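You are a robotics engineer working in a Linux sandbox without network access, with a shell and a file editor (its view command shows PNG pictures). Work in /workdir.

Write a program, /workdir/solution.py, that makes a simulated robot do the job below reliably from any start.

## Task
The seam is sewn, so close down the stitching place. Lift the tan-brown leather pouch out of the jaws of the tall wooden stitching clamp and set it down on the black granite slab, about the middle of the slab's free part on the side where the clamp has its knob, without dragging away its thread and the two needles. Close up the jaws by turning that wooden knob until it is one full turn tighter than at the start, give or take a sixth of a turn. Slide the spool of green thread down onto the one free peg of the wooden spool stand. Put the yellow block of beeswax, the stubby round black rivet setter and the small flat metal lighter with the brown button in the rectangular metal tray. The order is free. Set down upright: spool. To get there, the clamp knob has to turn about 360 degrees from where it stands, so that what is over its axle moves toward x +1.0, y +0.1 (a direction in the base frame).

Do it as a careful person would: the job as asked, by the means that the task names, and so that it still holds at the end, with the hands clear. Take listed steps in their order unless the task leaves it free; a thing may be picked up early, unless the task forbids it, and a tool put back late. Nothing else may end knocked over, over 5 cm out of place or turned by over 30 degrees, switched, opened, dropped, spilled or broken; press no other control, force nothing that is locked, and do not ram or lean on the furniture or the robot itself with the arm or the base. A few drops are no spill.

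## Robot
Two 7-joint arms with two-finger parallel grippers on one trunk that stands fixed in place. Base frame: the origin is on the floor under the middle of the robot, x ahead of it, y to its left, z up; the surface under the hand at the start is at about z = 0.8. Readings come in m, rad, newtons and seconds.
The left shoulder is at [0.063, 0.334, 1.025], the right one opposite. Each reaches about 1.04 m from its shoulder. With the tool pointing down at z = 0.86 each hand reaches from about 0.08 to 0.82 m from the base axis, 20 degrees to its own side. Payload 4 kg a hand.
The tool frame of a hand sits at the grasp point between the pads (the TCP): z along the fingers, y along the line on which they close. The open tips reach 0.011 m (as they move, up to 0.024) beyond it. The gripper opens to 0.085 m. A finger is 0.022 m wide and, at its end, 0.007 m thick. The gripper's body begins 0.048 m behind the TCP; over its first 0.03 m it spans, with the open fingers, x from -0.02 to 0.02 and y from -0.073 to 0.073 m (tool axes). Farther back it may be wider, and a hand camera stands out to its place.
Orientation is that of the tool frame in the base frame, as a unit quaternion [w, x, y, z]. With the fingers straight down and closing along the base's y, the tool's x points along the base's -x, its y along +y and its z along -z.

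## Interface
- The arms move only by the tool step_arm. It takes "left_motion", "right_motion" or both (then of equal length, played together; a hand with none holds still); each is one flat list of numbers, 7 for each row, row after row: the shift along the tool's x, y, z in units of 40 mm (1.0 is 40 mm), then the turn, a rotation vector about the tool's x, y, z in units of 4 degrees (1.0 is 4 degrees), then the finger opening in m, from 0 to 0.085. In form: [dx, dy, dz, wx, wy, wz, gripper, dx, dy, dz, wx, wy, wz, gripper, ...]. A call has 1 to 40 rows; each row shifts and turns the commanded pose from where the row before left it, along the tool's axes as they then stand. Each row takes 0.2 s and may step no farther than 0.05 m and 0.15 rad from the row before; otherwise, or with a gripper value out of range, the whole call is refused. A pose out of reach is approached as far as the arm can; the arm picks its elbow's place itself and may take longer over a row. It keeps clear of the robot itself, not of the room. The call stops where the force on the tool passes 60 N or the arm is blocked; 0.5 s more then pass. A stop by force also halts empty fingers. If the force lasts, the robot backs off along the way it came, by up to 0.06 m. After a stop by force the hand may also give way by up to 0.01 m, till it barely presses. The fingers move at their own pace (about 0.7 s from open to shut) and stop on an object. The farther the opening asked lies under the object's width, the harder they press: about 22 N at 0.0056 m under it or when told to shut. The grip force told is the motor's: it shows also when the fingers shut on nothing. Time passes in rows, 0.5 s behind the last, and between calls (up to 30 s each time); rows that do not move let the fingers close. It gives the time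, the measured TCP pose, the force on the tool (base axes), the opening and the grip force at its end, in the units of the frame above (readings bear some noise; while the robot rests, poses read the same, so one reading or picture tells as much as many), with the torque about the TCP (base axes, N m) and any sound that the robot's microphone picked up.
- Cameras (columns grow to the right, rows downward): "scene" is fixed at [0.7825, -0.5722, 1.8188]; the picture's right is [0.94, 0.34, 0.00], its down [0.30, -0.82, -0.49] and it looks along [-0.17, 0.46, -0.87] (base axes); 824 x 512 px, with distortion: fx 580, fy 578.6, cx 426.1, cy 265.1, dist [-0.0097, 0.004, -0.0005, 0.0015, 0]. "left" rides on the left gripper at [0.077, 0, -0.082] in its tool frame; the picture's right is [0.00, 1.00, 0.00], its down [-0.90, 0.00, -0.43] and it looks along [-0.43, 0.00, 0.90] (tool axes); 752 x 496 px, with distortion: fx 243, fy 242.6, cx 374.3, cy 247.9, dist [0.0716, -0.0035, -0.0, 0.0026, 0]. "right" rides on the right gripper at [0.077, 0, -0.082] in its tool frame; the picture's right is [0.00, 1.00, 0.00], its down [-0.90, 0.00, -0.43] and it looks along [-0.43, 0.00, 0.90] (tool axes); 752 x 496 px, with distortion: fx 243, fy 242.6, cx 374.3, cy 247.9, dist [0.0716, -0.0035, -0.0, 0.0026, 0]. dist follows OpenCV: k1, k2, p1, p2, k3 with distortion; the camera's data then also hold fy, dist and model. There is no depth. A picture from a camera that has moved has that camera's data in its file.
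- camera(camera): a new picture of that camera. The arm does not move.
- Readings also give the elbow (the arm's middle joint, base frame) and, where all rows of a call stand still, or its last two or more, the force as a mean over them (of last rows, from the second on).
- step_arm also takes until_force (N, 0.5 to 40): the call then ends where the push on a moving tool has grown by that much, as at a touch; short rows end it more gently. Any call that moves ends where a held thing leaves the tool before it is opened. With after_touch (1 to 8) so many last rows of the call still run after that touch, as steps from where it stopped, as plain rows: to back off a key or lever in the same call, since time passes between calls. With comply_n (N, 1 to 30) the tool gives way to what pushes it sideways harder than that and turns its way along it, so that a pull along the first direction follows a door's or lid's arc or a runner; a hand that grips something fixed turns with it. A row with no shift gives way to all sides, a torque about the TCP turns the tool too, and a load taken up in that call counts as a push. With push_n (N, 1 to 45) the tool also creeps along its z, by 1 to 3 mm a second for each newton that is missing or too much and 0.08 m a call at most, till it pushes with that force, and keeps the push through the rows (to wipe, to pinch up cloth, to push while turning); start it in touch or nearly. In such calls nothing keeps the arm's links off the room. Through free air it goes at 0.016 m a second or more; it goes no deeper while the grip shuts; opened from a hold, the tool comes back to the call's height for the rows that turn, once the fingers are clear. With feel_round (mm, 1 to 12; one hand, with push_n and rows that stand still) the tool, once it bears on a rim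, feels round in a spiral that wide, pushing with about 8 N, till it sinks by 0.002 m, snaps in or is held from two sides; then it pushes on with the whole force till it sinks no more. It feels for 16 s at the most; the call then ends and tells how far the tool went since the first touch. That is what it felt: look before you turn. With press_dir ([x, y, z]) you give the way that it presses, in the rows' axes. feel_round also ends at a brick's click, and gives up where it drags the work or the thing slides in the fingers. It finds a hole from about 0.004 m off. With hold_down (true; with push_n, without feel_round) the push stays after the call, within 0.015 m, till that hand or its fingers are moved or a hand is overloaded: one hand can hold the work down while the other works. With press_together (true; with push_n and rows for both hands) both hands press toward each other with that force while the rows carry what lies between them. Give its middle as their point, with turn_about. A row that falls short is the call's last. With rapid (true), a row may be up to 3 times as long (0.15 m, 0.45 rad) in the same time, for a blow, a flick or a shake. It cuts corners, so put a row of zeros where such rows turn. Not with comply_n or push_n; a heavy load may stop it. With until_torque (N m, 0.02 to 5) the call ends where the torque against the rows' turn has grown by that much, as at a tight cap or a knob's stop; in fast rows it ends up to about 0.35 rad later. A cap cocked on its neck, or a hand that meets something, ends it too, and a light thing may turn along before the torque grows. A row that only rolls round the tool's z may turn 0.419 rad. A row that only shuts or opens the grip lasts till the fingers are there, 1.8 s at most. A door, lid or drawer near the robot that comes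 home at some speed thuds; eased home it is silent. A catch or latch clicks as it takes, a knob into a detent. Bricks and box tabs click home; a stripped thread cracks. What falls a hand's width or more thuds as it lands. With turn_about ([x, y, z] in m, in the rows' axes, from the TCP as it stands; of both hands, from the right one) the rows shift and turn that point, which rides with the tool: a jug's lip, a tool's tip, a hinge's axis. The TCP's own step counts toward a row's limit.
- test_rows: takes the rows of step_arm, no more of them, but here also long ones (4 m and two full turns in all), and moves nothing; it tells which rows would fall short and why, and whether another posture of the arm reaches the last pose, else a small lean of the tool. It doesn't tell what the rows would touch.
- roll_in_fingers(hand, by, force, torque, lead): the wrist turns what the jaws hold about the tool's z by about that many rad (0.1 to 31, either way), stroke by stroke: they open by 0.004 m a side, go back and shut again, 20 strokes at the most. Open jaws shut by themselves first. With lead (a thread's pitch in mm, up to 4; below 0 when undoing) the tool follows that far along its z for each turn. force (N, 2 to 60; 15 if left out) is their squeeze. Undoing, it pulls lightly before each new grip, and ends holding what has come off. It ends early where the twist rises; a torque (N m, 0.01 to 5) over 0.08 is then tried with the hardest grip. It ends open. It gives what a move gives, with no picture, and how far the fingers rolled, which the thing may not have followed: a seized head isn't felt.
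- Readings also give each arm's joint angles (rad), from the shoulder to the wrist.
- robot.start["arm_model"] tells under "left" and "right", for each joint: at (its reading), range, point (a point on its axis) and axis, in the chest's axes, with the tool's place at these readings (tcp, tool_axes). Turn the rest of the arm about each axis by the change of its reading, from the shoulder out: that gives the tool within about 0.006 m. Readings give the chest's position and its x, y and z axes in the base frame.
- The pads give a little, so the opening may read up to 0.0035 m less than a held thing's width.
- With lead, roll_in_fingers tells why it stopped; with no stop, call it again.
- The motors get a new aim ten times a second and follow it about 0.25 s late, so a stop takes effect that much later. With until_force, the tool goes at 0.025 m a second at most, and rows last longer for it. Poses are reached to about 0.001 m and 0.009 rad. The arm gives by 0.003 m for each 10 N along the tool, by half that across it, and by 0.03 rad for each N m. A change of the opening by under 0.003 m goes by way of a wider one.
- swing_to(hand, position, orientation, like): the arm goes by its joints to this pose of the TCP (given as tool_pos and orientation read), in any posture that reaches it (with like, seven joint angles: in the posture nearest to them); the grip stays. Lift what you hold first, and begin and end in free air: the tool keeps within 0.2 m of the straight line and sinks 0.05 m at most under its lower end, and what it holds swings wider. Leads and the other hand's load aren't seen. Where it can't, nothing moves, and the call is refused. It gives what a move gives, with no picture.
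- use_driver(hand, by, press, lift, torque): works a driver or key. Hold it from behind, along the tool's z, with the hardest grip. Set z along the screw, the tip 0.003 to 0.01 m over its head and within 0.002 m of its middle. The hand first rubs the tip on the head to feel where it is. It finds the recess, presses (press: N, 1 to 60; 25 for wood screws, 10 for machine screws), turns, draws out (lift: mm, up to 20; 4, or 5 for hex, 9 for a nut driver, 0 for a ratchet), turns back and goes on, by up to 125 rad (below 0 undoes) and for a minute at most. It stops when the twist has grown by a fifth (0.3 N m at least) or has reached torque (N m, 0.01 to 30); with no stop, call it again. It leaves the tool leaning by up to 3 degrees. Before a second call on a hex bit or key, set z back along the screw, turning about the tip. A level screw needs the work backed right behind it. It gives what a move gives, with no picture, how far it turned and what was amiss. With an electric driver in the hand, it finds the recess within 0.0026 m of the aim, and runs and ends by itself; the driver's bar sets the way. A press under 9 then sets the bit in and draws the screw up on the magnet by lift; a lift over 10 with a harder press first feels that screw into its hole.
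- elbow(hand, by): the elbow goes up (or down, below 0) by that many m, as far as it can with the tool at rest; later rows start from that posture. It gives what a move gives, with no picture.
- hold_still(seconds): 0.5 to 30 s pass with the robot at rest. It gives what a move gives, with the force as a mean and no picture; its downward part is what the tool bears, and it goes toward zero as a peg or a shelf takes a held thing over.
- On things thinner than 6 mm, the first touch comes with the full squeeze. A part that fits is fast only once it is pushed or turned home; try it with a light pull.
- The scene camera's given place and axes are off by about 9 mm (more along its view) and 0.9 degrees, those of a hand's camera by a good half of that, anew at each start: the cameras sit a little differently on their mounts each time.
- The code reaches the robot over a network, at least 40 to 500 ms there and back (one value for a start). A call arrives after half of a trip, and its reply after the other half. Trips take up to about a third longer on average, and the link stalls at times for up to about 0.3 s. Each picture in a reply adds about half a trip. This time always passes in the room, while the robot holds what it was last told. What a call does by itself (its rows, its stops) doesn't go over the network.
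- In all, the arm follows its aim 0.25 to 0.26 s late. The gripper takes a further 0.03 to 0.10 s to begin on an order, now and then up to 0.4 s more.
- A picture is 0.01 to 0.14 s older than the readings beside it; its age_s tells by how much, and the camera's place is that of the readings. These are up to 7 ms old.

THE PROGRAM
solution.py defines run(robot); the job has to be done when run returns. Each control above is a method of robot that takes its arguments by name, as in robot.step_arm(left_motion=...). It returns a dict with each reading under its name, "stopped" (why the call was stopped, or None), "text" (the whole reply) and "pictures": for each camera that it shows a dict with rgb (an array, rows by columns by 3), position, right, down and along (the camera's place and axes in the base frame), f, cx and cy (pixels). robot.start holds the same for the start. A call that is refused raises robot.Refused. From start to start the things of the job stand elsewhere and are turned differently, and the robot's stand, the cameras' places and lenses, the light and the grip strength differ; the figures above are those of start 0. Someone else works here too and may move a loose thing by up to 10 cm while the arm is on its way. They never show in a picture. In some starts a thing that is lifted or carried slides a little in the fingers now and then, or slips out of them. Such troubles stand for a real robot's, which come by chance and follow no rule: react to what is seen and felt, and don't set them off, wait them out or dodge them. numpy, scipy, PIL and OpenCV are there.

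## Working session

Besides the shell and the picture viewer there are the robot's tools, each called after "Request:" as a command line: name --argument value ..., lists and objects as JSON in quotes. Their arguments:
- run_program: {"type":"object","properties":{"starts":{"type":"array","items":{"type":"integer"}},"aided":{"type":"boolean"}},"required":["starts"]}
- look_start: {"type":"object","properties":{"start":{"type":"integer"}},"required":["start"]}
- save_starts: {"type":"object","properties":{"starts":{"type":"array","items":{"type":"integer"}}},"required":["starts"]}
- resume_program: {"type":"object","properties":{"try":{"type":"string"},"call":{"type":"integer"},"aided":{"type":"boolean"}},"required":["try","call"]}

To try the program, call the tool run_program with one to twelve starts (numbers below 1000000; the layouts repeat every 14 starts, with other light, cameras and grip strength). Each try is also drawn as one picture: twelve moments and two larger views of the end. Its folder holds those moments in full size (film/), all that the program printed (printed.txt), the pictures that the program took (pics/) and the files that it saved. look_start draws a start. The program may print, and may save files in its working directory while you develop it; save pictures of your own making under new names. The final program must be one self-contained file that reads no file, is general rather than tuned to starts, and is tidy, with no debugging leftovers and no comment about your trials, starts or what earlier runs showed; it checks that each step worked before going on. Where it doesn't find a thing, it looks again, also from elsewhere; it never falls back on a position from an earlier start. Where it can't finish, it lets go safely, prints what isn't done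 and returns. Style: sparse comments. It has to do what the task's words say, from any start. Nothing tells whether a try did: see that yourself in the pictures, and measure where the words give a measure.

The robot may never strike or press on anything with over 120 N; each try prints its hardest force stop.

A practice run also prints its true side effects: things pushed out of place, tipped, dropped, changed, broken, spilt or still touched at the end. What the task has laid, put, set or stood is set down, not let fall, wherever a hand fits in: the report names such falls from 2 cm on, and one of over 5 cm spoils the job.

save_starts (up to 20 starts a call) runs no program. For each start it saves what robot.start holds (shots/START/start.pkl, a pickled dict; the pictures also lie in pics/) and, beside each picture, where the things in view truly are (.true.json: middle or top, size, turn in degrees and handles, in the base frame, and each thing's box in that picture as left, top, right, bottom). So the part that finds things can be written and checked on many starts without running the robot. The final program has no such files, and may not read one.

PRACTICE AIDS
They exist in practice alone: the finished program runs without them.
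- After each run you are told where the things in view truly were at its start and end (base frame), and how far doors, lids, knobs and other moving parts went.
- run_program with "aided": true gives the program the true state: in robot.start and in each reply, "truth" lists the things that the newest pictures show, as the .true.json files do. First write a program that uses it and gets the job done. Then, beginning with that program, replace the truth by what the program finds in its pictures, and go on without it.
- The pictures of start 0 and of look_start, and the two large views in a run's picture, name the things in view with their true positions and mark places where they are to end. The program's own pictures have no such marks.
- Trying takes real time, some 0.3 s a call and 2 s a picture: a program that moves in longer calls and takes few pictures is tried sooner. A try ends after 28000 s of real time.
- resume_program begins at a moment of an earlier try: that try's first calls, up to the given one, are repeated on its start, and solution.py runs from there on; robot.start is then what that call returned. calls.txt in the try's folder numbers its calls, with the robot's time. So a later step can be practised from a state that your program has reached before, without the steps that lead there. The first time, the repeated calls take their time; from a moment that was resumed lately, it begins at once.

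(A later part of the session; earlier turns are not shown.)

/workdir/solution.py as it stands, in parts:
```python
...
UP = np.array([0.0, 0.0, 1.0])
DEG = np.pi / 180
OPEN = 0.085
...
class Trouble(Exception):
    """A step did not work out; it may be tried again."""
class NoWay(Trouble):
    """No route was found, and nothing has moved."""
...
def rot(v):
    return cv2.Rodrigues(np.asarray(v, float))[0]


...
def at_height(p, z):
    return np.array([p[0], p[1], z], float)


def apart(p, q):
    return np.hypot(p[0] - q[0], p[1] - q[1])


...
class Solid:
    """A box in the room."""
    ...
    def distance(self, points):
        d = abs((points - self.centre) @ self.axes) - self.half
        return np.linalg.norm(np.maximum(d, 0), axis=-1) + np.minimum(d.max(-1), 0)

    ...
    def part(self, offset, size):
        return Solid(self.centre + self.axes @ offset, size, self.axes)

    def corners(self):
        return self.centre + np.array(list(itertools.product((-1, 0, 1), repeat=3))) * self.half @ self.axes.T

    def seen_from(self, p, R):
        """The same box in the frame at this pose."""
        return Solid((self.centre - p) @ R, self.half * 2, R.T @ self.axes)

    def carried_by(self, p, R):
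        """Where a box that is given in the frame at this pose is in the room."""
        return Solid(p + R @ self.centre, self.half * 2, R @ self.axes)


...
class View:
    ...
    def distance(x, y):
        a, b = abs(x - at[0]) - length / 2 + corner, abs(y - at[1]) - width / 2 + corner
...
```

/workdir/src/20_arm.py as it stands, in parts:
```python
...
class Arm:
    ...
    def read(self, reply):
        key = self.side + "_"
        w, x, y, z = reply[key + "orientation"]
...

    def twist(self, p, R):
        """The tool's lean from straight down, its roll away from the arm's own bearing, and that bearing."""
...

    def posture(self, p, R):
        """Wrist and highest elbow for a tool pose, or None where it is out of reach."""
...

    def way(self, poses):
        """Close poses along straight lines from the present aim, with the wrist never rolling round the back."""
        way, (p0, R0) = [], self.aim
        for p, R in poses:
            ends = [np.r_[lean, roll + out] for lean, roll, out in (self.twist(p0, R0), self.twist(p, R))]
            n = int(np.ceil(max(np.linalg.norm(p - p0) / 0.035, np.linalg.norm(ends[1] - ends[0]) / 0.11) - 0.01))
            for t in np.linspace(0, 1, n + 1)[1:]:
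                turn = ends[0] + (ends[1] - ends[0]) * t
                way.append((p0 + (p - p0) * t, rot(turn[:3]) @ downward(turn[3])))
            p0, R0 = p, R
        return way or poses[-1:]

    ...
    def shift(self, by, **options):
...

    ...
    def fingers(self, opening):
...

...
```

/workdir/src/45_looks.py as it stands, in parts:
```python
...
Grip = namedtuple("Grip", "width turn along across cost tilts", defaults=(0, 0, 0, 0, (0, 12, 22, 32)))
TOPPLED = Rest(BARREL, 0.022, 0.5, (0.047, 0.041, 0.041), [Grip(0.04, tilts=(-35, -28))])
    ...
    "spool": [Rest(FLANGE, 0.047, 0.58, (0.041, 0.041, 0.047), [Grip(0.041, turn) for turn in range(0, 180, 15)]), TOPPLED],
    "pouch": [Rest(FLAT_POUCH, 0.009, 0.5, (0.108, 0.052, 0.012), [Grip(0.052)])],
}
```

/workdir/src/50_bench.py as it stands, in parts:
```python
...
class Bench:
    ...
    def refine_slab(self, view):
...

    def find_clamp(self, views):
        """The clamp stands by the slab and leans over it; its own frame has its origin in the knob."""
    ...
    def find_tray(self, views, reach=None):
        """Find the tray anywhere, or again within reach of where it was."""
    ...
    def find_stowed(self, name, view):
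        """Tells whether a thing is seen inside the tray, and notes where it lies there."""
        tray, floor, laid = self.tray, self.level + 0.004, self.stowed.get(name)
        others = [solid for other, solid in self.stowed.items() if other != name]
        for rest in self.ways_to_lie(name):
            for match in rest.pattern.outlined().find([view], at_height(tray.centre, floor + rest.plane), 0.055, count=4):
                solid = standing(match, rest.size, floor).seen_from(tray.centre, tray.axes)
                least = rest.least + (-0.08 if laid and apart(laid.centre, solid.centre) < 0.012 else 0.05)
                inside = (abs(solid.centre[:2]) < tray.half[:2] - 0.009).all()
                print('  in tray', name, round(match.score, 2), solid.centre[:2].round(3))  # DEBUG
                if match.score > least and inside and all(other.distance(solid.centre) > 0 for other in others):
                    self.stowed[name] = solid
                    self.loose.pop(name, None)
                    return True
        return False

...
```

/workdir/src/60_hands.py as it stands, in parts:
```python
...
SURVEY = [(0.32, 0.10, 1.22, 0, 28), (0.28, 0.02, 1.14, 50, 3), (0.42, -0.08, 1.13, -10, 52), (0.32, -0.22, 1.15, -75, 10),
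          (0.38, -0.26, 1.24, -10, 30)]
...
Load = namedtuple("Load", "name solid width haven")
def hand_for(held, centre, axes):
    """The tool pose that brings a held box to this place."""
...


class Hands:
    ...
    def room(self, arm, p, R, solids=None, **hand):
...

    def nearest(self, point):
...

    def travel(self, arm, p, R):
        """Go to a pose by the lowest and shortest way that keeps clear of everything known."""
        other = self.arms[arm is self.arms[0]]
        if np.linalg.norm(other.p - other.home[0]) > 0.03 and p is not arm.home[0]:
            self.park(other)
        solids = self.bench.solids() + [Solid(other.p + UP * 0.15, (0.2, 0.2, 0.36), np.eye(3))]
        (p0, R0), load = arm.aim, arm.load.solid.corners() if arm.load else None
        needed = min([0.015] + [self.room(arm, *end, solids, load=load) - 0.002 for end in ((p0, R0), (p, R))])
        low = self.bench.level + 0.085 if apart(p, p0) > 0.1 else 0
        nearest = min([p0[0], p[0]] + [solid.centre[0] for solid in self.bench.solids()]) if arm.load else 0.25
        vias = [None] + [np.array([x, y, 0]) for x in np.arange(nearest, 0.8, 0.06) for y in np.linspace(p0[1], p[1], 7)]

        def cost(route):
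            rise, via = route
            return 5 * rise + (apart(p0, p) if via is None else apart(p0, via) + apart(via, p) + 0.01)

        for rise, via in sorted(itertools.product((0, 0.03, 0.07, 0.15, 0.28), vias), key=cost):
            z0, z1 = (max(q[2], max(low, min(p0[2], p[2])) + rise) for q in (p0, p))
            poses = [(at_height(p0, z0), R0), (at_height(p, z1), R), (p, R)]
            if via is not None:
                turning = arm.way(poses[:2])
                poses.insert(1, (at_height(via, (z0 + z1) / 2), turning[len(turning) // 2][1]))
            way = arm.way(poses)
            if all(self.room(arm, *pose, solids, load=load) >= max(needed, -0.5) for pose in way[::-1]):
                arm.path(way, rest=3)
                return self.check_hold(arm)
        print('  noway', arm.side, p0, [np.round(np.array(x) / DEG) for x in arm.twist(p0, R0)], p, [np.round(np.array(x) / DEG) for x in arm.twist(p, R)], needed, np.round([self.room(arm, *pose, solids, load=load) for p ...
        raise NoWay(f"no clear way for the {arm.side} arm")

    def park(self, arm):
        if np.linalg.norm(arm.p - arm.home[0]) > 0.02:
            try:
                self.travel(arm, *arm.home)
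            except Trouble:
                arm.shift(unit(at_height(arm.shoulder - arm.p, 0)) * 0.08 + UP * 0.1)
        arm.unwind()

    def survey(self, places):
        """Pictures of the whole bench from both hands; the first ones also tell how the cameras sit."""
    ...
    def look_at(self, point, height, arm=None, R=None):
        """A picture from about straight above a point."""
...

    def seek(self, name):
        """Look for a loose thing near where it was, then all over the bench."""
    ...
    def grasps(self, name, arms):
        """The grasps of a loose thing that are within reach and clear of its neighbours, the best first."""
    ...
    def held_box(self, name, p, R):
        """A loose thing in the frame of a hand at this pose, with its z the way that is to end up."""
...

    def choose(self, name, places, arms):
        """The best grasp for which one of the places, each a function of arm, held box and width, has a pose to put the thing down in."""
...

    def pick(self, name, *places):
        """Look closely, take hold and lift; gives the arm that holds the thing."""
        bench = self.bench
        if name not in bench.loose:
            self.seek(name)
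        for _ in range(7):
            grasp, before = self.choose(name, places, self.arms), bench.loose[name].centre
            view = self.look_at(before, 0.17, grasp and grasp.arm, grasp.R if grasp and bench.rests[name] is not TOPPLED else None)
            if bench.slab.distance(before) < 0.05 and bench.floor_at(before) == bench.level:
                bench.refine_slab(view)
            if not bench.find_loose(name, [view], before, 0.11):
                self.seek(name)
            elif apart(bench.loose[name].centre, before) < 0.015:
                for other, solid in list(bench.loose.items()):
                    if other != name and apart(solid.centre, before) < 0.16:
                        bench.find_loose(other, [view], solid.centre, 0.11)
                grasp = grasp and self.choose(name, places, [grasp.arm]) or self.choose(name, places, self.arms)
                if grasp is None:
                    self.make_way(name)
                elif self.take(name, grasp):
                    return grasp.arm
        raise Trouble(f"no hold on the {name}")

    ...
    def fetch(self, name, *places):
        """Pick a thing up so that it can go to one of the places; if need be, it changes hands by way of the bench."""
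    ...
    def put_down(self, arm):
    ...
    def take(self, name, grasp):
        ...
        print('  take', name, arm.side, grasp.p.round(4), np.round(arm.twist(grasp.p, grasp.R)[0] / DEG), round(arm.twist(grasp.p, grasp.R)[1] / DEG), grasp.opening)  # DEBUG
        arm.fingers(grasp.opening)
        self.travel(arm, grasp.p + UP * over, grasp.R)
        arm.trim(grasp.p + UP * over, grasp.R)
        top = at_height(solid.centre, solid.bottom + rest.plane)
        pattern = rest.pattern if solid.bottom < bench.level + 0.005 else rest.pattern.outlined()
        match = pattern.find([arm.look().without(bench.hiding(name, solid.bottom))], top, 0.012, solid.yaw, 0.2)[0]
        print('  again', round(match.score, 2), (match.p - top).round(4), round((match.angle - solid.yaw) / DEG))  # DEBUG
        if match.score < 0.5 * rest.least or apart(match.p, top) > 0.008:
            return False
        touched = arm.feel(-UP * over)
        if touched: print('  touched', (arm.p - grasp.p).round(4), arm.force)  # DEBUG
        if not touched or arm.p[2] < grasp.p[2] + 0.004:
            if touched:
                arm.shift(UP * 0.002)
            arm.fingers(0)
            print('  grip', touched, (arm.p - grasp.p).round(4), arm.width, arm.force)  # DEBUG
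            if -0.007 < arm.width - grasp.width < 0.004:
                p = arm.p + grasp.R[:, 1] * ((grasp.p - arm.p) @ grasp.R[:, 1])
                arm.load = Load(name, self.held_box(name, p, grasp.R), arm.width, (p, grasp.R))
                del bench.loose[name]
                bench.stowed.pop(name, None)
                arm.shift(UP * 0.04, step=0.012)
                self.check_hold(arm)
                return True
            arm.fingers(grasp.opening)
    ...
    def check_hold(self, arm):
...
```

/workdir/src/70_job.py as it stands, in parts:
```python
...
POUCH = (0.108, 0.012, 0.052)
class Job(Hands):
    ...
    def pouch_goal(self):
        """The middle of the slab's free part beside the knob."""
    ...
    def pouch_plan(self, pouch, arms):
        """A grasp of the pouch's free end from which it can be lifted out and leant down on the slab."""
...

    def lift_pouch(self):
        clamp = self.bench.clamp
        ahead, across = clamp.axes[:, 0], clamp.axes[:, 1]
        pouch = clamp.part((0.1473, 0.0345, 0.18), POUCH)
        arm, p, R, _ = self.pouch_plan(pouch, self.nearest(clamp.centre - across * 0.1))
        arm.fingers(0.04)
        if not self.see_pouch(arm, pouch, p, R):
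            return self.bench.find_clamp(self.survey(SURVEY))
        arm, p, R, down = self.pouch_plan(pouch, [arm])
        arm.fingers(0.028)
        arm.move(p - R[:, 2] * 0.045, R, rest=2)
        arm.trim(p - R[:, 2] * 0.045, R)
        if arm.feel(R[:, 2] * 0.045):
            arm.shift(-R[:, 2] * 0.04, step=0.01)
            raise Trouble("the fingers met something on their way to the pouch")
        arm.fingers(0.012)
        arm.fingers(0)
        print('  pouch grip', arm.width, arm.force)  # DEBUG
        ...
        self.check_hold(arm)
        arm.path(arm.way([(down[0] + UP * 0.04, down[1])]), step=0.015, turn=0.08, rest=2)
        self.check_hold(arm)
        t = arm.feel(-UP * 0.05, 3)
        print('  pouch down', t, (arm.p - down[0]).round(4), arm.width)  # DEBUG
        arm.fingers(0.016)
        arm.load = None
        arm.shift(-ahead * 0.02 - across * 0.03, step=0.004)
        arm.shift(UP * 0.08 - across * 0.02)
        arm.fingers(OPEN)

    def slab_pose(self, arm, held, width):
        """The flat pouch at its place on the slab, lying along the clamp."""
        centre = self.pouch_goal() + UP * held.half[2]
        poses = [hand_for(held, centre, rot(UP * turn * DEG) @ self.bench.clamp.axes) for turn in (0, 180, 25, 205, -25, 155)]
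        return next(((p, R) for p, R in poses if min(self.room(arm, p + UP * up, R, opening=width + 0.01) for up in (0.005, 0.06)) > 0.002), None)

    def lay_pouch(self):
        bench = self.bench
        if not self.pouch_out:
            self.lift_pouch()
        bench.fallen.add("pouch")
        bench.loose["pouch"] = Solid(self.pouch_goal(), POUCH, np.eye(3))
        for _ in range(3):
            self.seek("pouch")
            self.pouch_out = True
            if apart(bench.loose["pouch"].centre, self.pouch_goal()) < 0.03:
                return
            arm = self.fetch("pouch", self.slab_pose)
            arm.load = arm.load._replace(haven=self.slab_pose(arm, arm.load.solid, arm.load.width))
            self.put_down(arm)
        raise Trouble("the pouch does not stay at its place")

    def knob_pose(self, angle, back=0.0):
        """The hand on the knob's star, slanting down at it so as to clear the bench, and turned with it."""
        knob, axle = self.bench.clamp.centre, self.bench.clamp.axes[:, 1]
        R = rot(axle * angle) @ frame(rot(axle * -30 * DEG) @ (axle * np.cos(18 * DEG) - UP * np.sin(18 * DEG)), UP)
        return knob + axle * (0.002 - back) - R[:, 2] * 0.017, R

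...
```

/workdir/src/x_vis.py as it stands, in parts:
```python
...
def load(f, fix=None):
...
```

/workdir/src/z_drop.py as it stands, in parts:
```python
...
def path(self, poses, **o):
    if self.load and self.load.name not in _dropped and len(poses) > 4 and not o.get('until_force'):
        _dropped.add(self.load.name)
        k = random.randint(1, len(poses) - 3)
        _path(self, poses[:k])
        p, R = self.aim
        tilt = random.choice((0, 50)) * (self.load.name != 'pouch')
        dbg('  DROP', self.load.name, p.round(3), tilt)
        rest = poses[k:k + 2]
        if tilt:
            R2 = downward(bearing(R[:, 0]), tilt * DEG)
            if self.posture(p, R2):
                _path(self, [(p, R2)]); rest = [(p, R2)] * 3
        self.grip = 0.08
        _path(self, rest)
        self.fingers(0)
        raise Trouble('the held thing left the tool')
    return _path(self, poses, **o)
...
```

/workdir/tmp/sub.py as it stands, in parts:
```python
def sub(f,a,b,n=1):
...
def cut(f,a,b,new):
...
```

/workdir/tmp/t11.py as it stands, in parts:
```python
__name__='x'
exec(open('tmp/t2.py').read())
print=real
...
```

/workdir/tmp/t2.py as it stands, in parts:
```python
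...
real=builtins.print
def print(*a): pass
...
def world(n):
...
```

View /workdir/tmp/a.png

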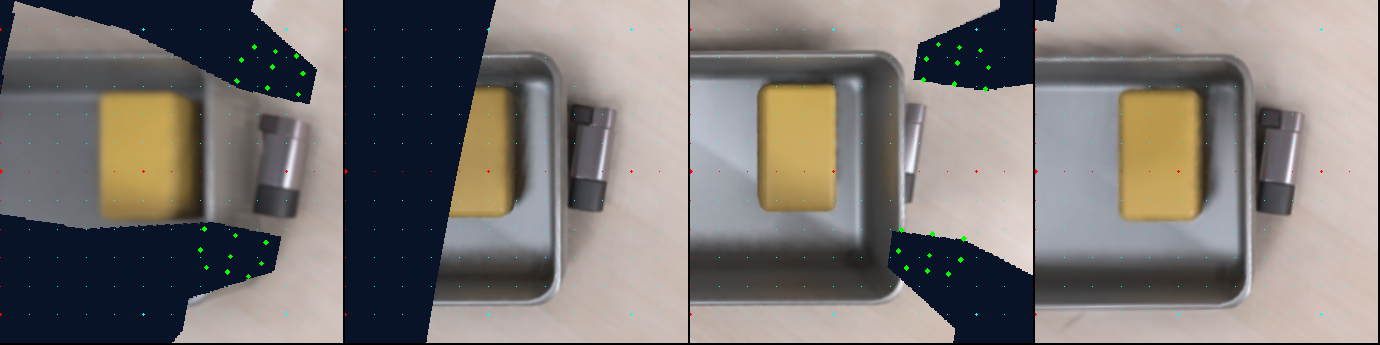

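```bash
cd /workdir && cat > tmp/e.py <<'E'
exec(open('tmp/sub.py').read())
sub('20_arm.py','def way(self, poses):','def way(self, poses, step=0.035):')
sub('20_arm.py','np.linalg.norm(p - p0) / 0.035, np.linalg.norm(ends[1] - ends[0]) / 0.11) - 0.01))','np.linalg.norm(p - p0), np.linalg.norm(ends[1] - ends[0]) * 0.32) / step - 0.01))')
sub('20_arm.py','''            p0, R0 = p, R
        return way or poses[-1:]''','''            way += way[-1:] if n else []  # a pause, so that the corner is not cut
            p0, R0 = p, R
        return way or poses[-1:]''')
cut('60_hands.py','    def travel','    def park','''    def route(self, arm, p, R, solids):
        """The lowest and shortest way that keeps clear of the solids; only right above its ends may it come as near as they are."""
        (p0, R0), load = arm.aim, arm.load.solid.corners() if arm.load else None
        ends = [(q, max(self.room(arm, q, axes, solids, load=load), -0.02) - 0.002) for q, axes in ((p0, R0), (p, R))]
        low = self.bench.level + 0.085 if apart(p, p0) > 0.1 else 0
        inmost = min([p0[0], p[0]] + [solid.centre[0] for solid in self.bench.solids()]) if arm.load else 0.25
        vias = [None] + [np.array([x, y, 0]) for x in np.arange(inmost, 0.8, 0.06) for y in np.linspace(p0[1], p[1], 7)]

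        def cost(option):
            rise, via = option
            return 5 * rise + (apart(p0, p) if via is None else apart(p0, via) + apart(via, p) + 0.01)

        def clear(q, axes):
            return self.room(arm, q, axes, solids, load=load) >= min([0.015] + [room + apart(q, end) / 2 for end, room in ends])

        for rise, via in sorted(itertools.product((0, 0.03, 0.07, 0.15, 0.28), vias), key=cost):
            z0, z1 = (max(q[2], max(low, min(p0[2], p[2])) + rise) for q in (p0, p))
            poses = [(at_height(p0, z0), R0), (at_height(p, z1), R), (p, R)]
            if via is not None:
                turning = arm.way(poses[1:2])
                poses.insert(1, (at_height(via, (z0 + z1) / 2), turning[len(turning) // 2 - 1][1]))
            if all(clear(*pose) for step in (0.06, 0.008) for pose in arm.way(poses, step)[::-1]):
                return arm.way(poses)
        print('  noway', arm.side, p0, [np.round(np.array(x) / DEG) for x in arm.twist(p0, R0)], p, [np.round(np.array(x) / DEG) for x in arm.twist(p, R)], ends, np.round([self.room(arm, *pose, solids, load=load) for pose in arm.way([(p, R)])], 3))  # DEBUG
        raise NoWay(f"no clear way for the {arm.side} arm")

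    def travel(self, arm, p, R):
        """Go to a pose, with the other arm out of the way."""
        other = self.arms[arm is self.arms[0]]
        if np.linalg.norm(other.p - other.home[0]) > 0.03 and p is not arm.home[0]:
            self.park(other)
        solids = self.bench.solids() + [Solid(other.p + UP * 0.15, (0.2, 0.2, 0.36), np.eye(3))]
        arm.path(self.route(arm, p, R, solids), rest=2)
        self.check_hold(arm)

''')
sub('60_hands.py','''        if match.score < 0.5 * rest.least or apart(match.p, top) > 0.008:''','''        if rest is not TOPPLED and (match.score < 0.5 * rest.least or apart(match.p, top) > 0.008):''')
sub('60_hands.py','if -0.007 < arm.width - grasp.width < 0.004:','if 0.7 * grasp.width < arm.width < grasp.width + 0.004:')
sub('60_hands.py','''                bench.refine_slab(view)
''','''                bench.refine_slab(view)
            if bench.tray and bench.tray.distance(before) < 0.03:
                bench.find_tray([view], 0.03)
''')
sub('50_bench.py','tray.half[:2] - 0.009','tray.half[:2] - 0.007')
sub('45_looks.py','[Grip(0.052)])','[Grip(0.052, along=k, cost=10 * abs(k)) for k in (0, 0.02, -0.02)])')
cut('70_job.py','    def slab_pose','    def knob_pose','''    def slab_pose(self, arm, held, width):
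        """The flat pouch at its place on the slab, lying along the clamp."""
        centre, solids = self.pouch_goal() + UP * held.half[2], self.bench.solids(but="pouch")
        for turn in (0, 180, 25, 205, -25, 155):
            p, R = hand_for(held, centre, rot(UP * turn * DEG) @ self.bench.clamp.axes)
            if min(self.room(arm, p + UP * up, R, solids, opening=width + 0.01) for up in (0.005, 0.06)) > 0.002:
                return p, R
        return None

    def lay_pouch(self):
        """Lift the pouch out and lay it down; if it has fallen or lies off its place, pick it up again."""
        bench = self.bench
        laid = not self.pouch_out and self.lift_pouch()
        bench.fallen.add("pouch")
        bench.loose["pouch"] = Solid(self.pouch_goal(), POUCH, np.eye(3))
        for _ in range(3):
            self.seek("pouch")
            self.pouch_out = True
            if laid and apart(bench.loose["pouch"].centre, self.pouch_goal()) < 0.03:
                return
            arm = self.fetch("pouch", self.slab_pose)
            arm.load = arm.load._replace(haven=self.slab_pose(arm, arm.load.solid, arm.load.width))
            self.put_down(arm)
            laid = True
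        raise Trouble("the pouch does not stay at its place")

''')
sub('70_job.py','''            return self.bench.find_clamp(self.survey(SURVEY))
''','''            self.bench.find_clamp(self.survey(SURVEY))
            return False
''')
sub('70_job.py','''        arm.shift(UP * 0.08 - across * 0.02)
        arm.fingers(OPEN)
''','''        arm.shift(UP * 0.08 - across * 0.02)
        arm.fingers(OPEN)
        return True
''')
sub('70_job.py','''    def lift_pouch(self):
''','''    def lift_pouch(self):
        """From the jaws to the slab; tells whether the pouch was in the jaws."""
''')
# drop hook: always tilt the spool so that it topples
sub('z_drop.py',"tilt = random.choice((0, 50)) * (self.load.name != 'pouch')","tilt = random.choice((0, 50)) * (self.load.name != 'pouch')\n        tilt = 55 if self.load.name == 'spool' else tilt")
E
python tmp/e.py && ./build.sh && cat src/z_drop.py >> solution.py && cat > tmp/t12.py <<'E'
# kinematic dry run of the routes for every layout
__name__='x'
exec(open('tmp/t2.py').read())
import sys
for n in range(14):
    job=world(n); b=job.bench; b.fallen=set(); out=[]; t0=time.time(); hi=[]
    for a in job.arms:
        a.aim=a.home; a.p,a.R=a.home
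        def path(poses,a=a,**k):
            a.aim=poses[-1]; a.p,a.R=a.aim
            if a.load: hi.append(round(max(p[2] for p,R in poses)-0.8,3))
        a.path=path; a.look=lambda:None; a.unwind=lambda:None
    s=b.loose['setter']
    if not job.grasps('setter',job.arms): s.centre-=s.axes[:,1]*0.018*np.sign(s.axes[1,1])
    try:
        pouch=b.clamp.part((0.1473, 0.0345, 0.18), POUCH)
        arm,p,R,down=job.pouch_plan(pouch,job.nearest(b.clamp.centre-EY*0.1)); arm.width=0.04
        job.travel(arm,p - R[:, 2] * 0.07 - EY * 0.06, rot(UP * 28 * DEG) @ R); arm.path([(down[0]+UP*0.08-EY*0.05,down[1])]); arm.width=0.085
        job.look_at(job.pouch_goal(),0.3)
        arm=next(a for a in job.arms if all(a.posture(*job.knob_pose(-5*DEG, back)) for back in (0, 0.08)))
        job.travel(arm,*job.knob_pose(-5*DEG,0.075)); arm.path([job.knob_pose(-5*DEG,0.09)]); job.travel(arm,*arm.home)
        for name in ('spool','wax','lighter','setter'):
            place=job.peg_pose if name=='spool' else job.tray_pose
            g=job.choose(name,[place] if name=='spool' else [functools.partial(place,least=0.002),place],job.arms)
            if g is None: out.append(name+' relay'); continue
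            arm=g.arm; job.look_at(b.loose[name].centre,0.17,arm,g.R); arm.width=g.opening
            job.travel(arm,g.p+UP*(min(b.rests[name].size[2],0.034)+0.012),g.R)
            held=job.held_box(name,g.p,g.R); del b.loose[name]; arm.load=Load(name,held,g.width,None); arm.width=g.width; arm.path([(g.p+UP*0.04,g.R)]); hi.clear()
            p,R=place(arm,held,g.width)
            if name!='spool': job.look_at(b.tray.centre,0.16,arm,R)
            job.travel(arm,p+UP*(0.068 if name=='spool' else 0.045),R); arm.load=None; arm.path([(p+UP*0.06,R)]); out.append(f'{name} {hi}')
            if name!='spool': b.stowed[name]=held.carried_by(p,R).seen_from(b.tray.centre,b.tray.axes); job.look_at(b.tray.centre,0.16,arm,R)
            else: b.free_peg=None
    except Trouble as e: out.append(repr(e))
    real(n,*out,round(time.time()-t0),flush=True)
E
timeout 560 python tmp/t12.py 2>&1 | sed 's/np.float64//g' | cut -c1-200
```

```text
1430 solution.py
0 spool [(0.117)] wax [(0.085), (0.08)] lighter [(0.093), (0.09)] setter [(0.085), (0.08)] 8
1 spool [(0.119)] wax [(0.086), (0.079)] lighter [(0.094), (0.088)] setter [(0.086), (0.082)] 5
2 spool [(0.118)] wax [(0.093), (0.087)] lighter [(0.093), (0.084)] setter relay 20
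3 spool [(0.117)] wax [(0.093), (0.087)] lighter [(0.093), (0.083)] setter [(0.085), (0.077)] 6
4 spool [(0.118)] wax [(0.093), (0.087)] lighter [(0.093), (0.087)] setter [(0.093), (0.087)] 5
5 spool [(0.117)] wax [(0.093), (0.087)] lighter [(0.093), (0.087)] setter [(0.085), (0.077)] 8
6 spool [(0.117)] wax [(0.093), (0.087)] lighter [(0.093), (0.087)] setter [(0.085), (0.077)] 6
7 spool [(0.118)] wax [(0.093), (0.087)] lighter [(0.093), (0.087)] setter [(0.085), (0.077)] 7
8 spool [(0.12)] wax [(0.094), (0.088)] lighter [(0.094), (0.088)] setter [(0.086), (0.077)] 7
9 spool [(0.118)] wax [(0.094), (0.088)] lighter [(0.094), (0.088)] setter [(0.086), (0.078)] 9
10 spool [(0.117)] wax [(0.093), (0.087)] lighter [(0.093), (0.087)] setter [(0.085), (0.08)] 9
11 spool [(0.117)] wax [(0.115), (0.078)] lighter [(0.085), (0.08)] setter [(0.085), (0.08)] 7
12 spool [(0.118)] wax [(0.085), (0.081)] lighter [(0.093), (0.087)] setter [(0.093), (0.087)] 9
13 spool [(0.117)] wax [(0.093), (0.087)] lighter [(0.093), (0.09)] setter [(0.085), (0.077)] 8
```

Request:
run_program --starts '[9,6,0,2,11]' --aided true

```text
start 9: the program ran to its end; ended at 518 s after 171 calls; force stops 11, the hardest at 69 N; side effects: thread was pushed out of place; key pouch was dropped, not set down; unstitched key pouch was let fall 18 cm into its place; picture: runs/014_start9/film.png
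truly, at the start (base frame, m): unstitched key pouch middle [0.805, 0.197, 1.06], turned -87.0 degrees; granite slab east end top [0.86, 0.075, 0.83], turned -90.0 degrees; clamp knob middle [0.66, 0.153, 0.88], turned to 0.0 degrees (shut -660.0, open 1800.0); thread spool middle [0.381, 0.584, 0.823], turned -46.0 degrees; sixth spool peg top [0.35, 0.15, 0.814], turned -90.0 degrees; beeswax block middle [0.446, 0.208, 0.809], turned 136.0 degrees; scrap tray top [0.477, 0.0, 0.804], turned 141.0 degrees; rivet setter middle [0.755, -0.013, 0.81], turned -85.0 degrees; scrap tray middle [0.477, 0.0, 0.815], turned 141.0 degrees; mini lighter middle [0.276, -0.07, 0.806], turned -174.0 degrees; thread spool middle [0.35, 0.21, 0.837], turned -10.0 degrees; thread spool middle [0.35, 0.27, 0.837], turned -30.0 degrees; thread spool middle [0.35, 0.33, 0.837], turned -50.0 degrees; spool stand middle [0.35, 0.3, 0.831], turned -90.0 degrees; thread spool middle [0.35, 0.39, 0.837], turned -70.0 degrees; moving jaw middle [0.709, 0.172, 0.935], slid to 0.0 (shut -0.006, open 0.015)
truly, at the end (base frame, m): unstitched key pouch middle [0.786, 0.104, 0.837], turned 63.0 degrees; granite slab east end top [0.86, 0.075, 0.83], turned -90.0 degrees; clamp knob middle [0.66, 0.153, 0.88], turned to -0.6 degrees (shut -660.0, open 1800.0); thread spool middle [0.381, 0.584, 0.823], turned -46.0 degrees; sixth spool peg top [0.35, 0.15, 0.814], turned -90.0 degrees; beeswax block middle [0.446, 0.208, 0.809], turned 136.0 degrees; scrap tray top [0.477, 0.0, 0.804], turned 141.0 degrees; rivet setter middle [0.511, 0.01, 0.814], turned 51.0 degrees; scrap tray middle [0.477, 0.0, 0.815], turned 141.0 degrees; mini lighter middle [0.276, -0.07, 0.806], turned -174.0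 degrees; thread spool middle [0.35, 0.45, 0.837], turned -90.0 degrees; thread spool middle [0.35, 0.39, 0.837], turned -70.0 degrees; thread spool middle [0.35, 0.33, 0.837], turned -50.0 degrees; thread spool middle [0.35, 0.27, 0.837], turned -30.0 degrees; spool stand middle [0.35, 0.3, 0.831], turned -90.0 degrees; glue brush middle [0.53, 0.6, 0.805], turned -86.0 degrees
truly, parts that move: clamp knob turns from -660 (shut) to 1800 (open) degrees: 0 at the start, -0.6 to 0 on the way, -0.6 at the end; moving jaw slides from -6 (shut) to 15 (open) mm: 0 at the start, 0 to 0 on the way, -0 at the end; lighter button slides from 0 (shut) to 3 (open) mm: -0 at the start, -0 to -0 on the way, -0 at the end
le trying to turn the knob: the left arm stopped: stopped in row 4 (left hand): the force on the tool passed its limit at 62 N (the readings are from after the stop); the commanded pose is now the measured one
While trying to turn the knob: the left arm stopped: stopped in row 4 (left hand): the force on the tool passed its limit at 62 N (the readings are from after the stop); the commanded pose is now the measured one
While trying to turn the knob: the left arm stopped: stopped in row 4 (left hand): the arm was blocked (hand on something outside); the commanded pose is now the measured one
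Not done: turn the knob
While trying to put the spool on its peg: no place to look from
While trying to put the spool on its peg: no place to look from
While trying to put the spool on its peg: no place to look from
While trying to put the spool on its peg: no place to look from
Not done: put the spool on its peg
While trying to put the wax in the tray: the left arm stopped: stopped in row 6 (left hand): the force on the tool passed its limit at 64 N (the readings are from after the stop); the commanded pose is now the measured one
While trying to put the wax in the tray: the left arm stopped: stopped in row 9 (left hand): the arm was blocked (hand on something outside); the commanded pose is now the measured one
While trying to put the wax in the tray: no place to look from
While trying to put the wax in the tray: no place to look from
Not done: put the wax in the tray
While trying to put the lighter in the tray: the left arm stopped: stopped in row 2 (left hand): the force on the tool passed its limit at 60 N (the readings are from after the stop); the commanded pose is now the measured one
While trying to put the lighter in the tray: the left arm stopped: stopped in row 5 (left hand): the force on the tool passed its limit at 60 N (the readings are from after the stop); the commanded pose is now the measured one
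While trying to put the lighter in the tray: the left arm stopped: stopped in row 4 (left hand): the force on the tool passed its limit at 60 N (the readings are from after the stop); the commanded pose is now the measured one
While trying to put the lighter in the tray: the left arm stopped: stopped in row 4 (left hand): the force on the tool passed its limit at 69 N (the readings are from after the stop); the commanded pose is now the measured one
Not done: put the lighter in the tray
While trying to put the setter in the tray: the held thing left the tool

start 6: the program ran to its end; ended at 622 s after 306 calls; force stops 0; side effects: key pouch was dropped, not set down; unstitched key pouch was let fall 18 cm into its place; picture: runs/014_start6/film.png
truly, at the start (base frame, m): unstitched key pouch middle [0.805, 0.297, 1.06], turned -87.0 degrees; granite slab east end top [0.86, 0.175, 0.83], turned -90.0 degrees; clamp knob middle [0.66, 0.253, 0.88], turned to 0.0 degrees (shut -660.0, open 1800.0); thread spool middle [0.453, 0.671, 0.823], turned -31.0 degrees; sixth spool peg top [0.35, 0.25, 0.814], turned -90.0 degrees; beeswax block middle [0.589, 0.552, 0.809], turned 12.0 degrees; scrap tray top [0.334, -0.061, 0.804], turned -57.0 degrees; rivet setter middle [0.755, 0.087, 0.81], turned -85.0 degrees; scrap tray middle [0.334, -0.061, 0.815], turned -57.0 degrees; mini lighter middle [0.464, -0.142, 0.806], turned -76.0 degrees; thread spool middle [0.35, 0.31, 0.837], turned -10.0 degrees; thread spool middle [0.35, 0.37, 0.837], turned -30.0 degrees; wool dauber middle [0.602, -0.044, 0.807], turned 120.0 degrees; wool dauber middle [0.587, -0.093, 0.807], turned 112.0 degrees; lighter button middle [0.479, -0.131, 0.806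], slid to -0.0 (shut 0.0, open 0.003); thread spool middle [0.35, 0.43, 0.837], turned -50.0 degrees
truly, at the end (base frame, m): unstitched key pouch middle [0.842, 0.225, 0.833], turned -4.0 degrees; granite slab east end top [0.86, 0.175, 0.83], turned -90.0 degrees; clamp knob middle [0.66, 0.256, 0.88], turned to -357.6 degrees (shut -660.0, open 1800.0); thread spool middle [0.351, 0.251, 0.837], turned 4.0 degrees; sixth spool peg top [0.35, 0.25, 0.814], turned -90.0 degrees; beeswax block middle [0.36, -0.079, 0.813], turned 32.0 degrees; scrap tray top [0.334, -0.061, 0.804], turned -57.0 degrees; rivet setter middle [0.309, -0.046, 0.814], turned -57.0 degrees; scrap tray middle [0.334, -0.061, 0.815], turned -57.0 degrees; mini lighter middle [0.346, -0.026, 0.81], turned -148.0 degrees; thread spool middle [0.35, 0.49, 0.837], turned -70.0 degrees; thread spool middle [0.35, 0.43, 0.837], turned -50.0 degrees; thread spool middle [0.35, 0.55, 0.837], turned -90.0 degrees; thread spool middle [0.35, 0.37, 0.837], turned -30.0 degrees; spool stand middle [0.35, 0.4, 0.831], turned -90.0 degrees; thread spool middle [0.35, 0.31, 0.837], turned -10.0 degrees
truly, parts that move: clamp knob turns from -660 (shut) to 1800 (open) degrees: 0 at the start, -357.6 to 0 on the way, -357.6 at the end; lighter button slides from 0 (shut) to 3 (open) mm: -0 at the start, -0 to 0.2 on the way, -0 at the end; moving jaw slides from -6 (shut) to 15 (open) mm: 0 at the start, -3 to 0 on the way, -3 at the end; orange pouch flap turns from 0 (shut) to 165 (open) degrees: -0 at the start, -0 to -0 on the way, -0 at the end
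While trying to lay the pouch on the slab: the held thing left the tool
While trying to lay the pouch on the slab: no room to grip the pouch
While trying to lay the pouch on the slab: no room to grip the pouch
While trying to lay the pouch on the slab: no room to grip the pouch
Not done: lay the pouch on the slab
While trying to put the spool on its peg: the held thing left the tool
While trying to put the wax in the tray: the held thing left the tool
While trying to put the lighter in the tray: the held thing left the tool
While trying to put the setter in the tray: the held thing left the tool

start 0: the program ran to its end; ended at 924 s after 383 calls; force stops 0; side effects: spool tipped; spool was dropped, not set down; key pouch was dropped, not set down; unstitched key pouch was let fall 11 cm into its place; picture: runs/014_start0/film.png
truly, at the start (base frame, m): unstitched key pouch middle [0.905, -0.003, 1.06], turned -87.0 degrees; granite slab east end top [0.96, -0.125, 0.83], turned -90.0 degrees; clamp knob middle [0.76, -0.047, 0.88], turned to 0.0 degrees (shut -660.0, open 1800.0); thread spool middle [0.544, 0.35, 0.823], turned 22.0 degrees; sixth spool peg top [0.45, -0.05, 0.814], turned -90.0 degrees; beeswax block middle [0.649, 0.224, 0.809], turned -83.0 degrees; scrap tray top [0.549, -0.376, 0.804], turned -88.0 degrees; rivet setter middle [0.855, -0.213, 0.81], turned -85.0 degrees; scrap tray middle [0.549, -0.376, 0.815], turned -88.0 degrees; mini lighter middle [0.637, -0.244, 0.806], turned 100.0 degrees; thread spool middle [0.45, 0.07, 0.837], turned -30.0 degrees; thread spool middle [0.45, 0.13, 0.837], turned -50.0 degrees; thread spool middle [0.45, 0.01, 0.837], turned -10.0 degrees; thread spool middle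 [0.45, 0.19, 0.837], turned -70.0 degrees; spool stand middle [0.45, 0.1, 0.831], turned -90.0 degrees; thread spool middle [0.45, 0.25, 0.837], turned -90.0 degrees
truly, at the end (base frame, m): unstitched key pouch middle [0.998, -0.178, 0.837], turned 40.0 degrees; granite slab east end top [0.96, -0.125, 0.83], turned -90.0 degrees; clamp knob middle [0.76, -0.044, 0.88], turned to -357.9 degrees (shut -660.0, open 1800.0); thread spool middle [0.626, 0.262, 0.819], turned -67.0 degrees; sixth spool peg top [0.45, -0.05, 0.814], turned -90.0 degrees; beeswax block middle [0.558, -0.404, 0.813], turned -179.0 degrees; scrap tray top [0.549, -0.376, 0.804], turned -88.0 degrees; rivet setter middle [0.635, -0.31, 0.81], turned 91.0 degrees; scrap tray middle [0.549, -0.376, 0.815], turned -88.0 degrees; mini lighter middle [0.563, -0.34, 0.81], turned 91.0 degrees; thread spool middle [0.45, 0.25, 0.837], turned -90.0 degrees; lighter button middle [0.547, -0.347, 0.81], slid to -0.0 (shut 0.0, open 0.003)
truly, parts that move: clamp knob turns from -660 (shut) to 1800 (open) degrees: 0 at the start, -359.8 to 0 on the way, -357.9 at the end; lighter button slides from 0 (shut) to 3 (open) mm: -0 at the start, -0 to -0 on the way, -0 at the end; moving jaw slides from -6 (shut) to 15 (open) mm: 0 at the start, -3 to 0 on the way, -3 at the end; orange pouch flap turns from 0 (shut) to 165 (open) degrees: -0 at the start, -0 to -0 on the way, -0 at the end
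While trying to lay the pouch on the slab: the held thing left the tool
While trying to lay the pouch on the slab: no room to grip the pouch
While trying to lay the pouch on the slab: no room to grip the pouch
While trying to lay the pouch on the slab: no room to grip the pouch
Not done: lay the pouch on the slab
While trying to put the spool on its peg: the held thing left the tool
While trying to put the spool on its peg: no room to grip the spool
While trying to put the spool on its peg: no room to grip the spool
While trying to put the spool on its peg: no room to grip the spool
Not done: put the spool on its peg
While trying to put the wax in the tray: the held thing left the tool
While trying to put the lighter in the tray: the held thing left the tool
While trying to put the setter in the tray: the held thing left the tool
While trying to put the setter in the tray: no hold on the setter
While trying to put the setter in the tray: no hold on the setter
While trying to put the setter in the tray: no hold on the setter
Not done: put the setter in the tray

start 2: the program ran to its end; ended at 1115 s after 401 calls; force stops 0; side effects: spool tipped; key pouch was dropped, not set down; unstitched key pouch was let fall 22 cm into its place; picture: runs/014_start2/film.png
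truly, at the start (base frame, m): unstitched key pouch middle [0.755, 0.047, 1.06], turned -87.0 degrees; granite slab east end top [0.81, -0.075, 0.83], turned -90.0 degrees; clamp knob middle [0.61, 0.003, 0.88], turned to 0.0 degrees (shut -660.0, open 1800.0); thread spool middle [0.384, 0.11, 0.823], turned -72.0 degrees; sixth spool peg top [0.3, 0.0, 0.814], turned -90.0 degrees; beeswax block middle [0.445, 0.229, 0.809], turned 173.0 degrees; scrap tray top [0.249, -0.294, 0.804], turned 63.0 degrees; rivet setter middle [0.705, -0.163, 0.81], turned -85.0 degrees; scrap tray middle [0.249, -0.294, 0.815], turned 63.0 degrees; mini lighter middle [0.323, -0.064, 0.806], turned 97.0 degrees; thread spool middle [0.3, 0.12, 0.837], turned -30.0 degrees; thread spool middle [0.3, 0.06, 0.837], turned -10.0 degrees; lighter button middle [0.307, -0.073, 0.806], slid to -0.0 (shut 0.0, open 0.003); thread spool middle [0.3, 0.18, 0.837], turned -50.0 degrees; thread spool middle [0.3, 0.24, 0.837], turned -70.0 degrees; spool stand middle [0.3, 0.15, 0.831], turned -90.0 degrees
truly, at the end (base frame, m): unstitched key pouch middle [0.778, -0.024, 0.833], turned -32.0 degrees; granite slab east end top [0.81, -0.075, 0.83], turned -90.0 degrees; clamp knob middle [0.61, 0.006, 0.88], turned to -358.5 degrees (shut -660.0, open 1800.0); thread spool middle [0.418, 0.078, 0.819], turned -66.0 degrees; sixth spool peg top [0.3, 0.0, 0.814], turned -90.0 degrees; beeswax block middle [0.351, -0.053, 0.818], turned 169.0 degrees; scrap tray top [0.249, -0.294, 0.804], turned 63.0 degrees; rivet setter middle [0.247, -0.332, 0.814], turned -117.0 degrees; scrap tray middle [0.249, -0.294, 0.815], turned 63.0 degrees; mini lighter middle [0.323, -0.064, 0.806],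 turned 97.0 degrees; sanding block middle [0.505, -0.47, 0.815], turned -85.0 degrees; thread spool middle [0.3, 0.3, 0.837], turned -90.0 degrees; glue brush middle [0.48, 0.45, 0.805], turned -86.0 degrees; wool dauber middle [0.537, -0.343, 0.807], turned 112.0 degrees; thread spool middle [0.3, 0.24, 0.837], turned -70.0 degrees; bone folder middle [0.51, 0.611, 0.803], turned -82.0 degrees
truly, parts that move: clamp knob turns from -660 (shut) to 1800 (open) degrees: 0 at the start, -358.5 to 0 on the way, -358.5 at the end; lighter button slides from 0 (shut) to 3 (open) mm: -0 at the start, -0 to -0 on the way, -0 at the end; moving jaw slides from -6 (shut) to 15 (open) mm: 0 at the start, -3 to 0 on the way, -3 at the end
While trying to lay the pouch on the slab: the held thing left the tool
While trying to lay the pouch on the slab: no room to grip the pouch
While trying to lay the pouch on the slab: no room to grip the pouch
While trying to lay the pouch on the slab: no room to grip the pouch
Not done: lay the pouch on the slab
While trying to put the spool on its peg: the held thing left the tool
While trying to put the spool on its peg: no room to grip the spool
While trying to put the spool on its peg: no room to grip the spool
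While trying to put the spool on its peg: no room to grip the spool
Not done: put the spool on its peg
While trying to put the wax in the tray: the held thing left the tool
While trying to put the wax in the tray: no room to grip the wax
While trying to put the wax in the tray: no room to grip the wax
While trying to put the wax in the tray: no room to grip the wax
Not done: put the wax in the tray
While trying to put the lighter in the tray: the lighter is nowhere to be seen
While trying to put the lighter in the tray: the lighter is nowhere to be seen
While trying to put the lighter in the tray: the lighter is nowhere to be seen
While trying to put the lighter in the tray: the lighter is nowhere to be seen
Not done: put the lighter in the tray
While trying to put the setter in the tray: the held thing left the tool

start 11: the program ran to its end; ended at 577 s after 268 calls; force stops 0; side effects: none; picture: runs/014_start11/film.png
truly, at the start (base frame, m): unstitched key pouch middle [0.755, 0.347, 1.06], turned -87.0 degrees; granite slab east end top [0.81, 0.225, 0.83], turned -90.0 degrees; clamp knob middle [0.61, 0.303, 0.88], turned to 0.0 degrees (shut -660.0, open 1800.0); thread spool middle [0.388, 0.446, 0.823], turned -119.0 degrees; sixth spool peg top [0.3, 0.3, 0.814], turned -90.0 degrees; beeswax block middle [0.709, 0.663, 0.809], turned -11.0 degrees; scrap tray top [0.254, 0.158, 0.804], turned -132.0 degrees; rivet setter middle [0.705, 0.137, 0.81], turned -85.0 degrees; scrap tray middle [0.254, 0.158, 0.815], turned -132.0 degrees; mini lighter middle [0.529, 0.131, 0.806], turned 72.0 degrees; thread spool middle [0.3, 0.42, 0.837], turned -30.0 degrees; thread spool middle [0.3, 0.36, 0.837], turned -10.0 degrees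; thread spool middle [0.3, 0.48, 0.837], turned -50.0 degrees; wool dauber middle [0.552, 0.006, 0.807], turned 120.0 degrees; thread spool middle [0.3, 0.54, 0.837], turned -70.0 degrees; wool dauber middle [0.537, -0.043, 0.807], turned 112.0 degrees
truly, at the end (base frame, m): unstitched key pouch middle [0.809, 0.229, 0.838], turned -17.0 degrees; granite slab east end top [0.81, 0.225, 0.83], turned -90.0 degrees; clamp knob middle [0.61, 0.306, 0.88], turned to -358.5 degrees (shut -660.0, open 1800.0); thread spool middle [0.3, 0.3, 0.837], turned -55.0 degrees; sixth spool peg top [0.3, 0.3, 0.814], turned -90.0 degrees; beeswax block middle [0.247, 0.189, 0.813], turned 49.0 degrees; scrap tray top [0.254, 0.157, 0.804], turned -132.0 degrees; rivet setter middle [0.232, 0.107, 0.814], turned -129.0 degrees; scrap tray middle [0.254, 0.157, 0.815], turned -132.0 degrees; mini lighter middle [0.215, 0.145, 0.81], turned 50.0 degrees; thread spool middle [0.3, 0.48, 0.837], turned -50.0 degrees; thread spool middle [0.3, 0.42, 0.837], turned -30.0 degrees; thread spool middle [0.3, 0.54, 0.837], turned -70.0 degrees; thread spool middle [0.3, 0.36, 0.837], turned -10.0 degrees; thread spool middle [0.3, 0.6, 0.837], turned -90.0 degrees; spool stand middle [0.3, 0.45, 0.831], turned -90.0 degrees
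truly, parts that move: clamp knob turns from -660 (shut) to 1800 (open) degrees: 0 at the start, -358.5 to 0.1 on the way, -358.5 at the end; moving jaw slides from -6 (shut) to 15 (open) mm: 0 at the start, -3 to 0 on the way, -3 at the end; lighter button slides from 0 (shut) to 3 (open) mm: -0 at the start, -0 to -0 on the way, -0 at the end; orange pouch flap turns from 0 (shut) to 165 (open) degrees: -0 at the start, -0 to -0 on the way, -0 at the end
While trying to lay the pouch on the slab: the held thing left the tool
While trying to put the spool on its peg: the held thing left the tool
While trying to put the wax in the tray: the held thing left the tool
While trying to put the lighter in the tray: the held thing left the tool
While trying to put the setter in the tray: the held thing left the tool
```

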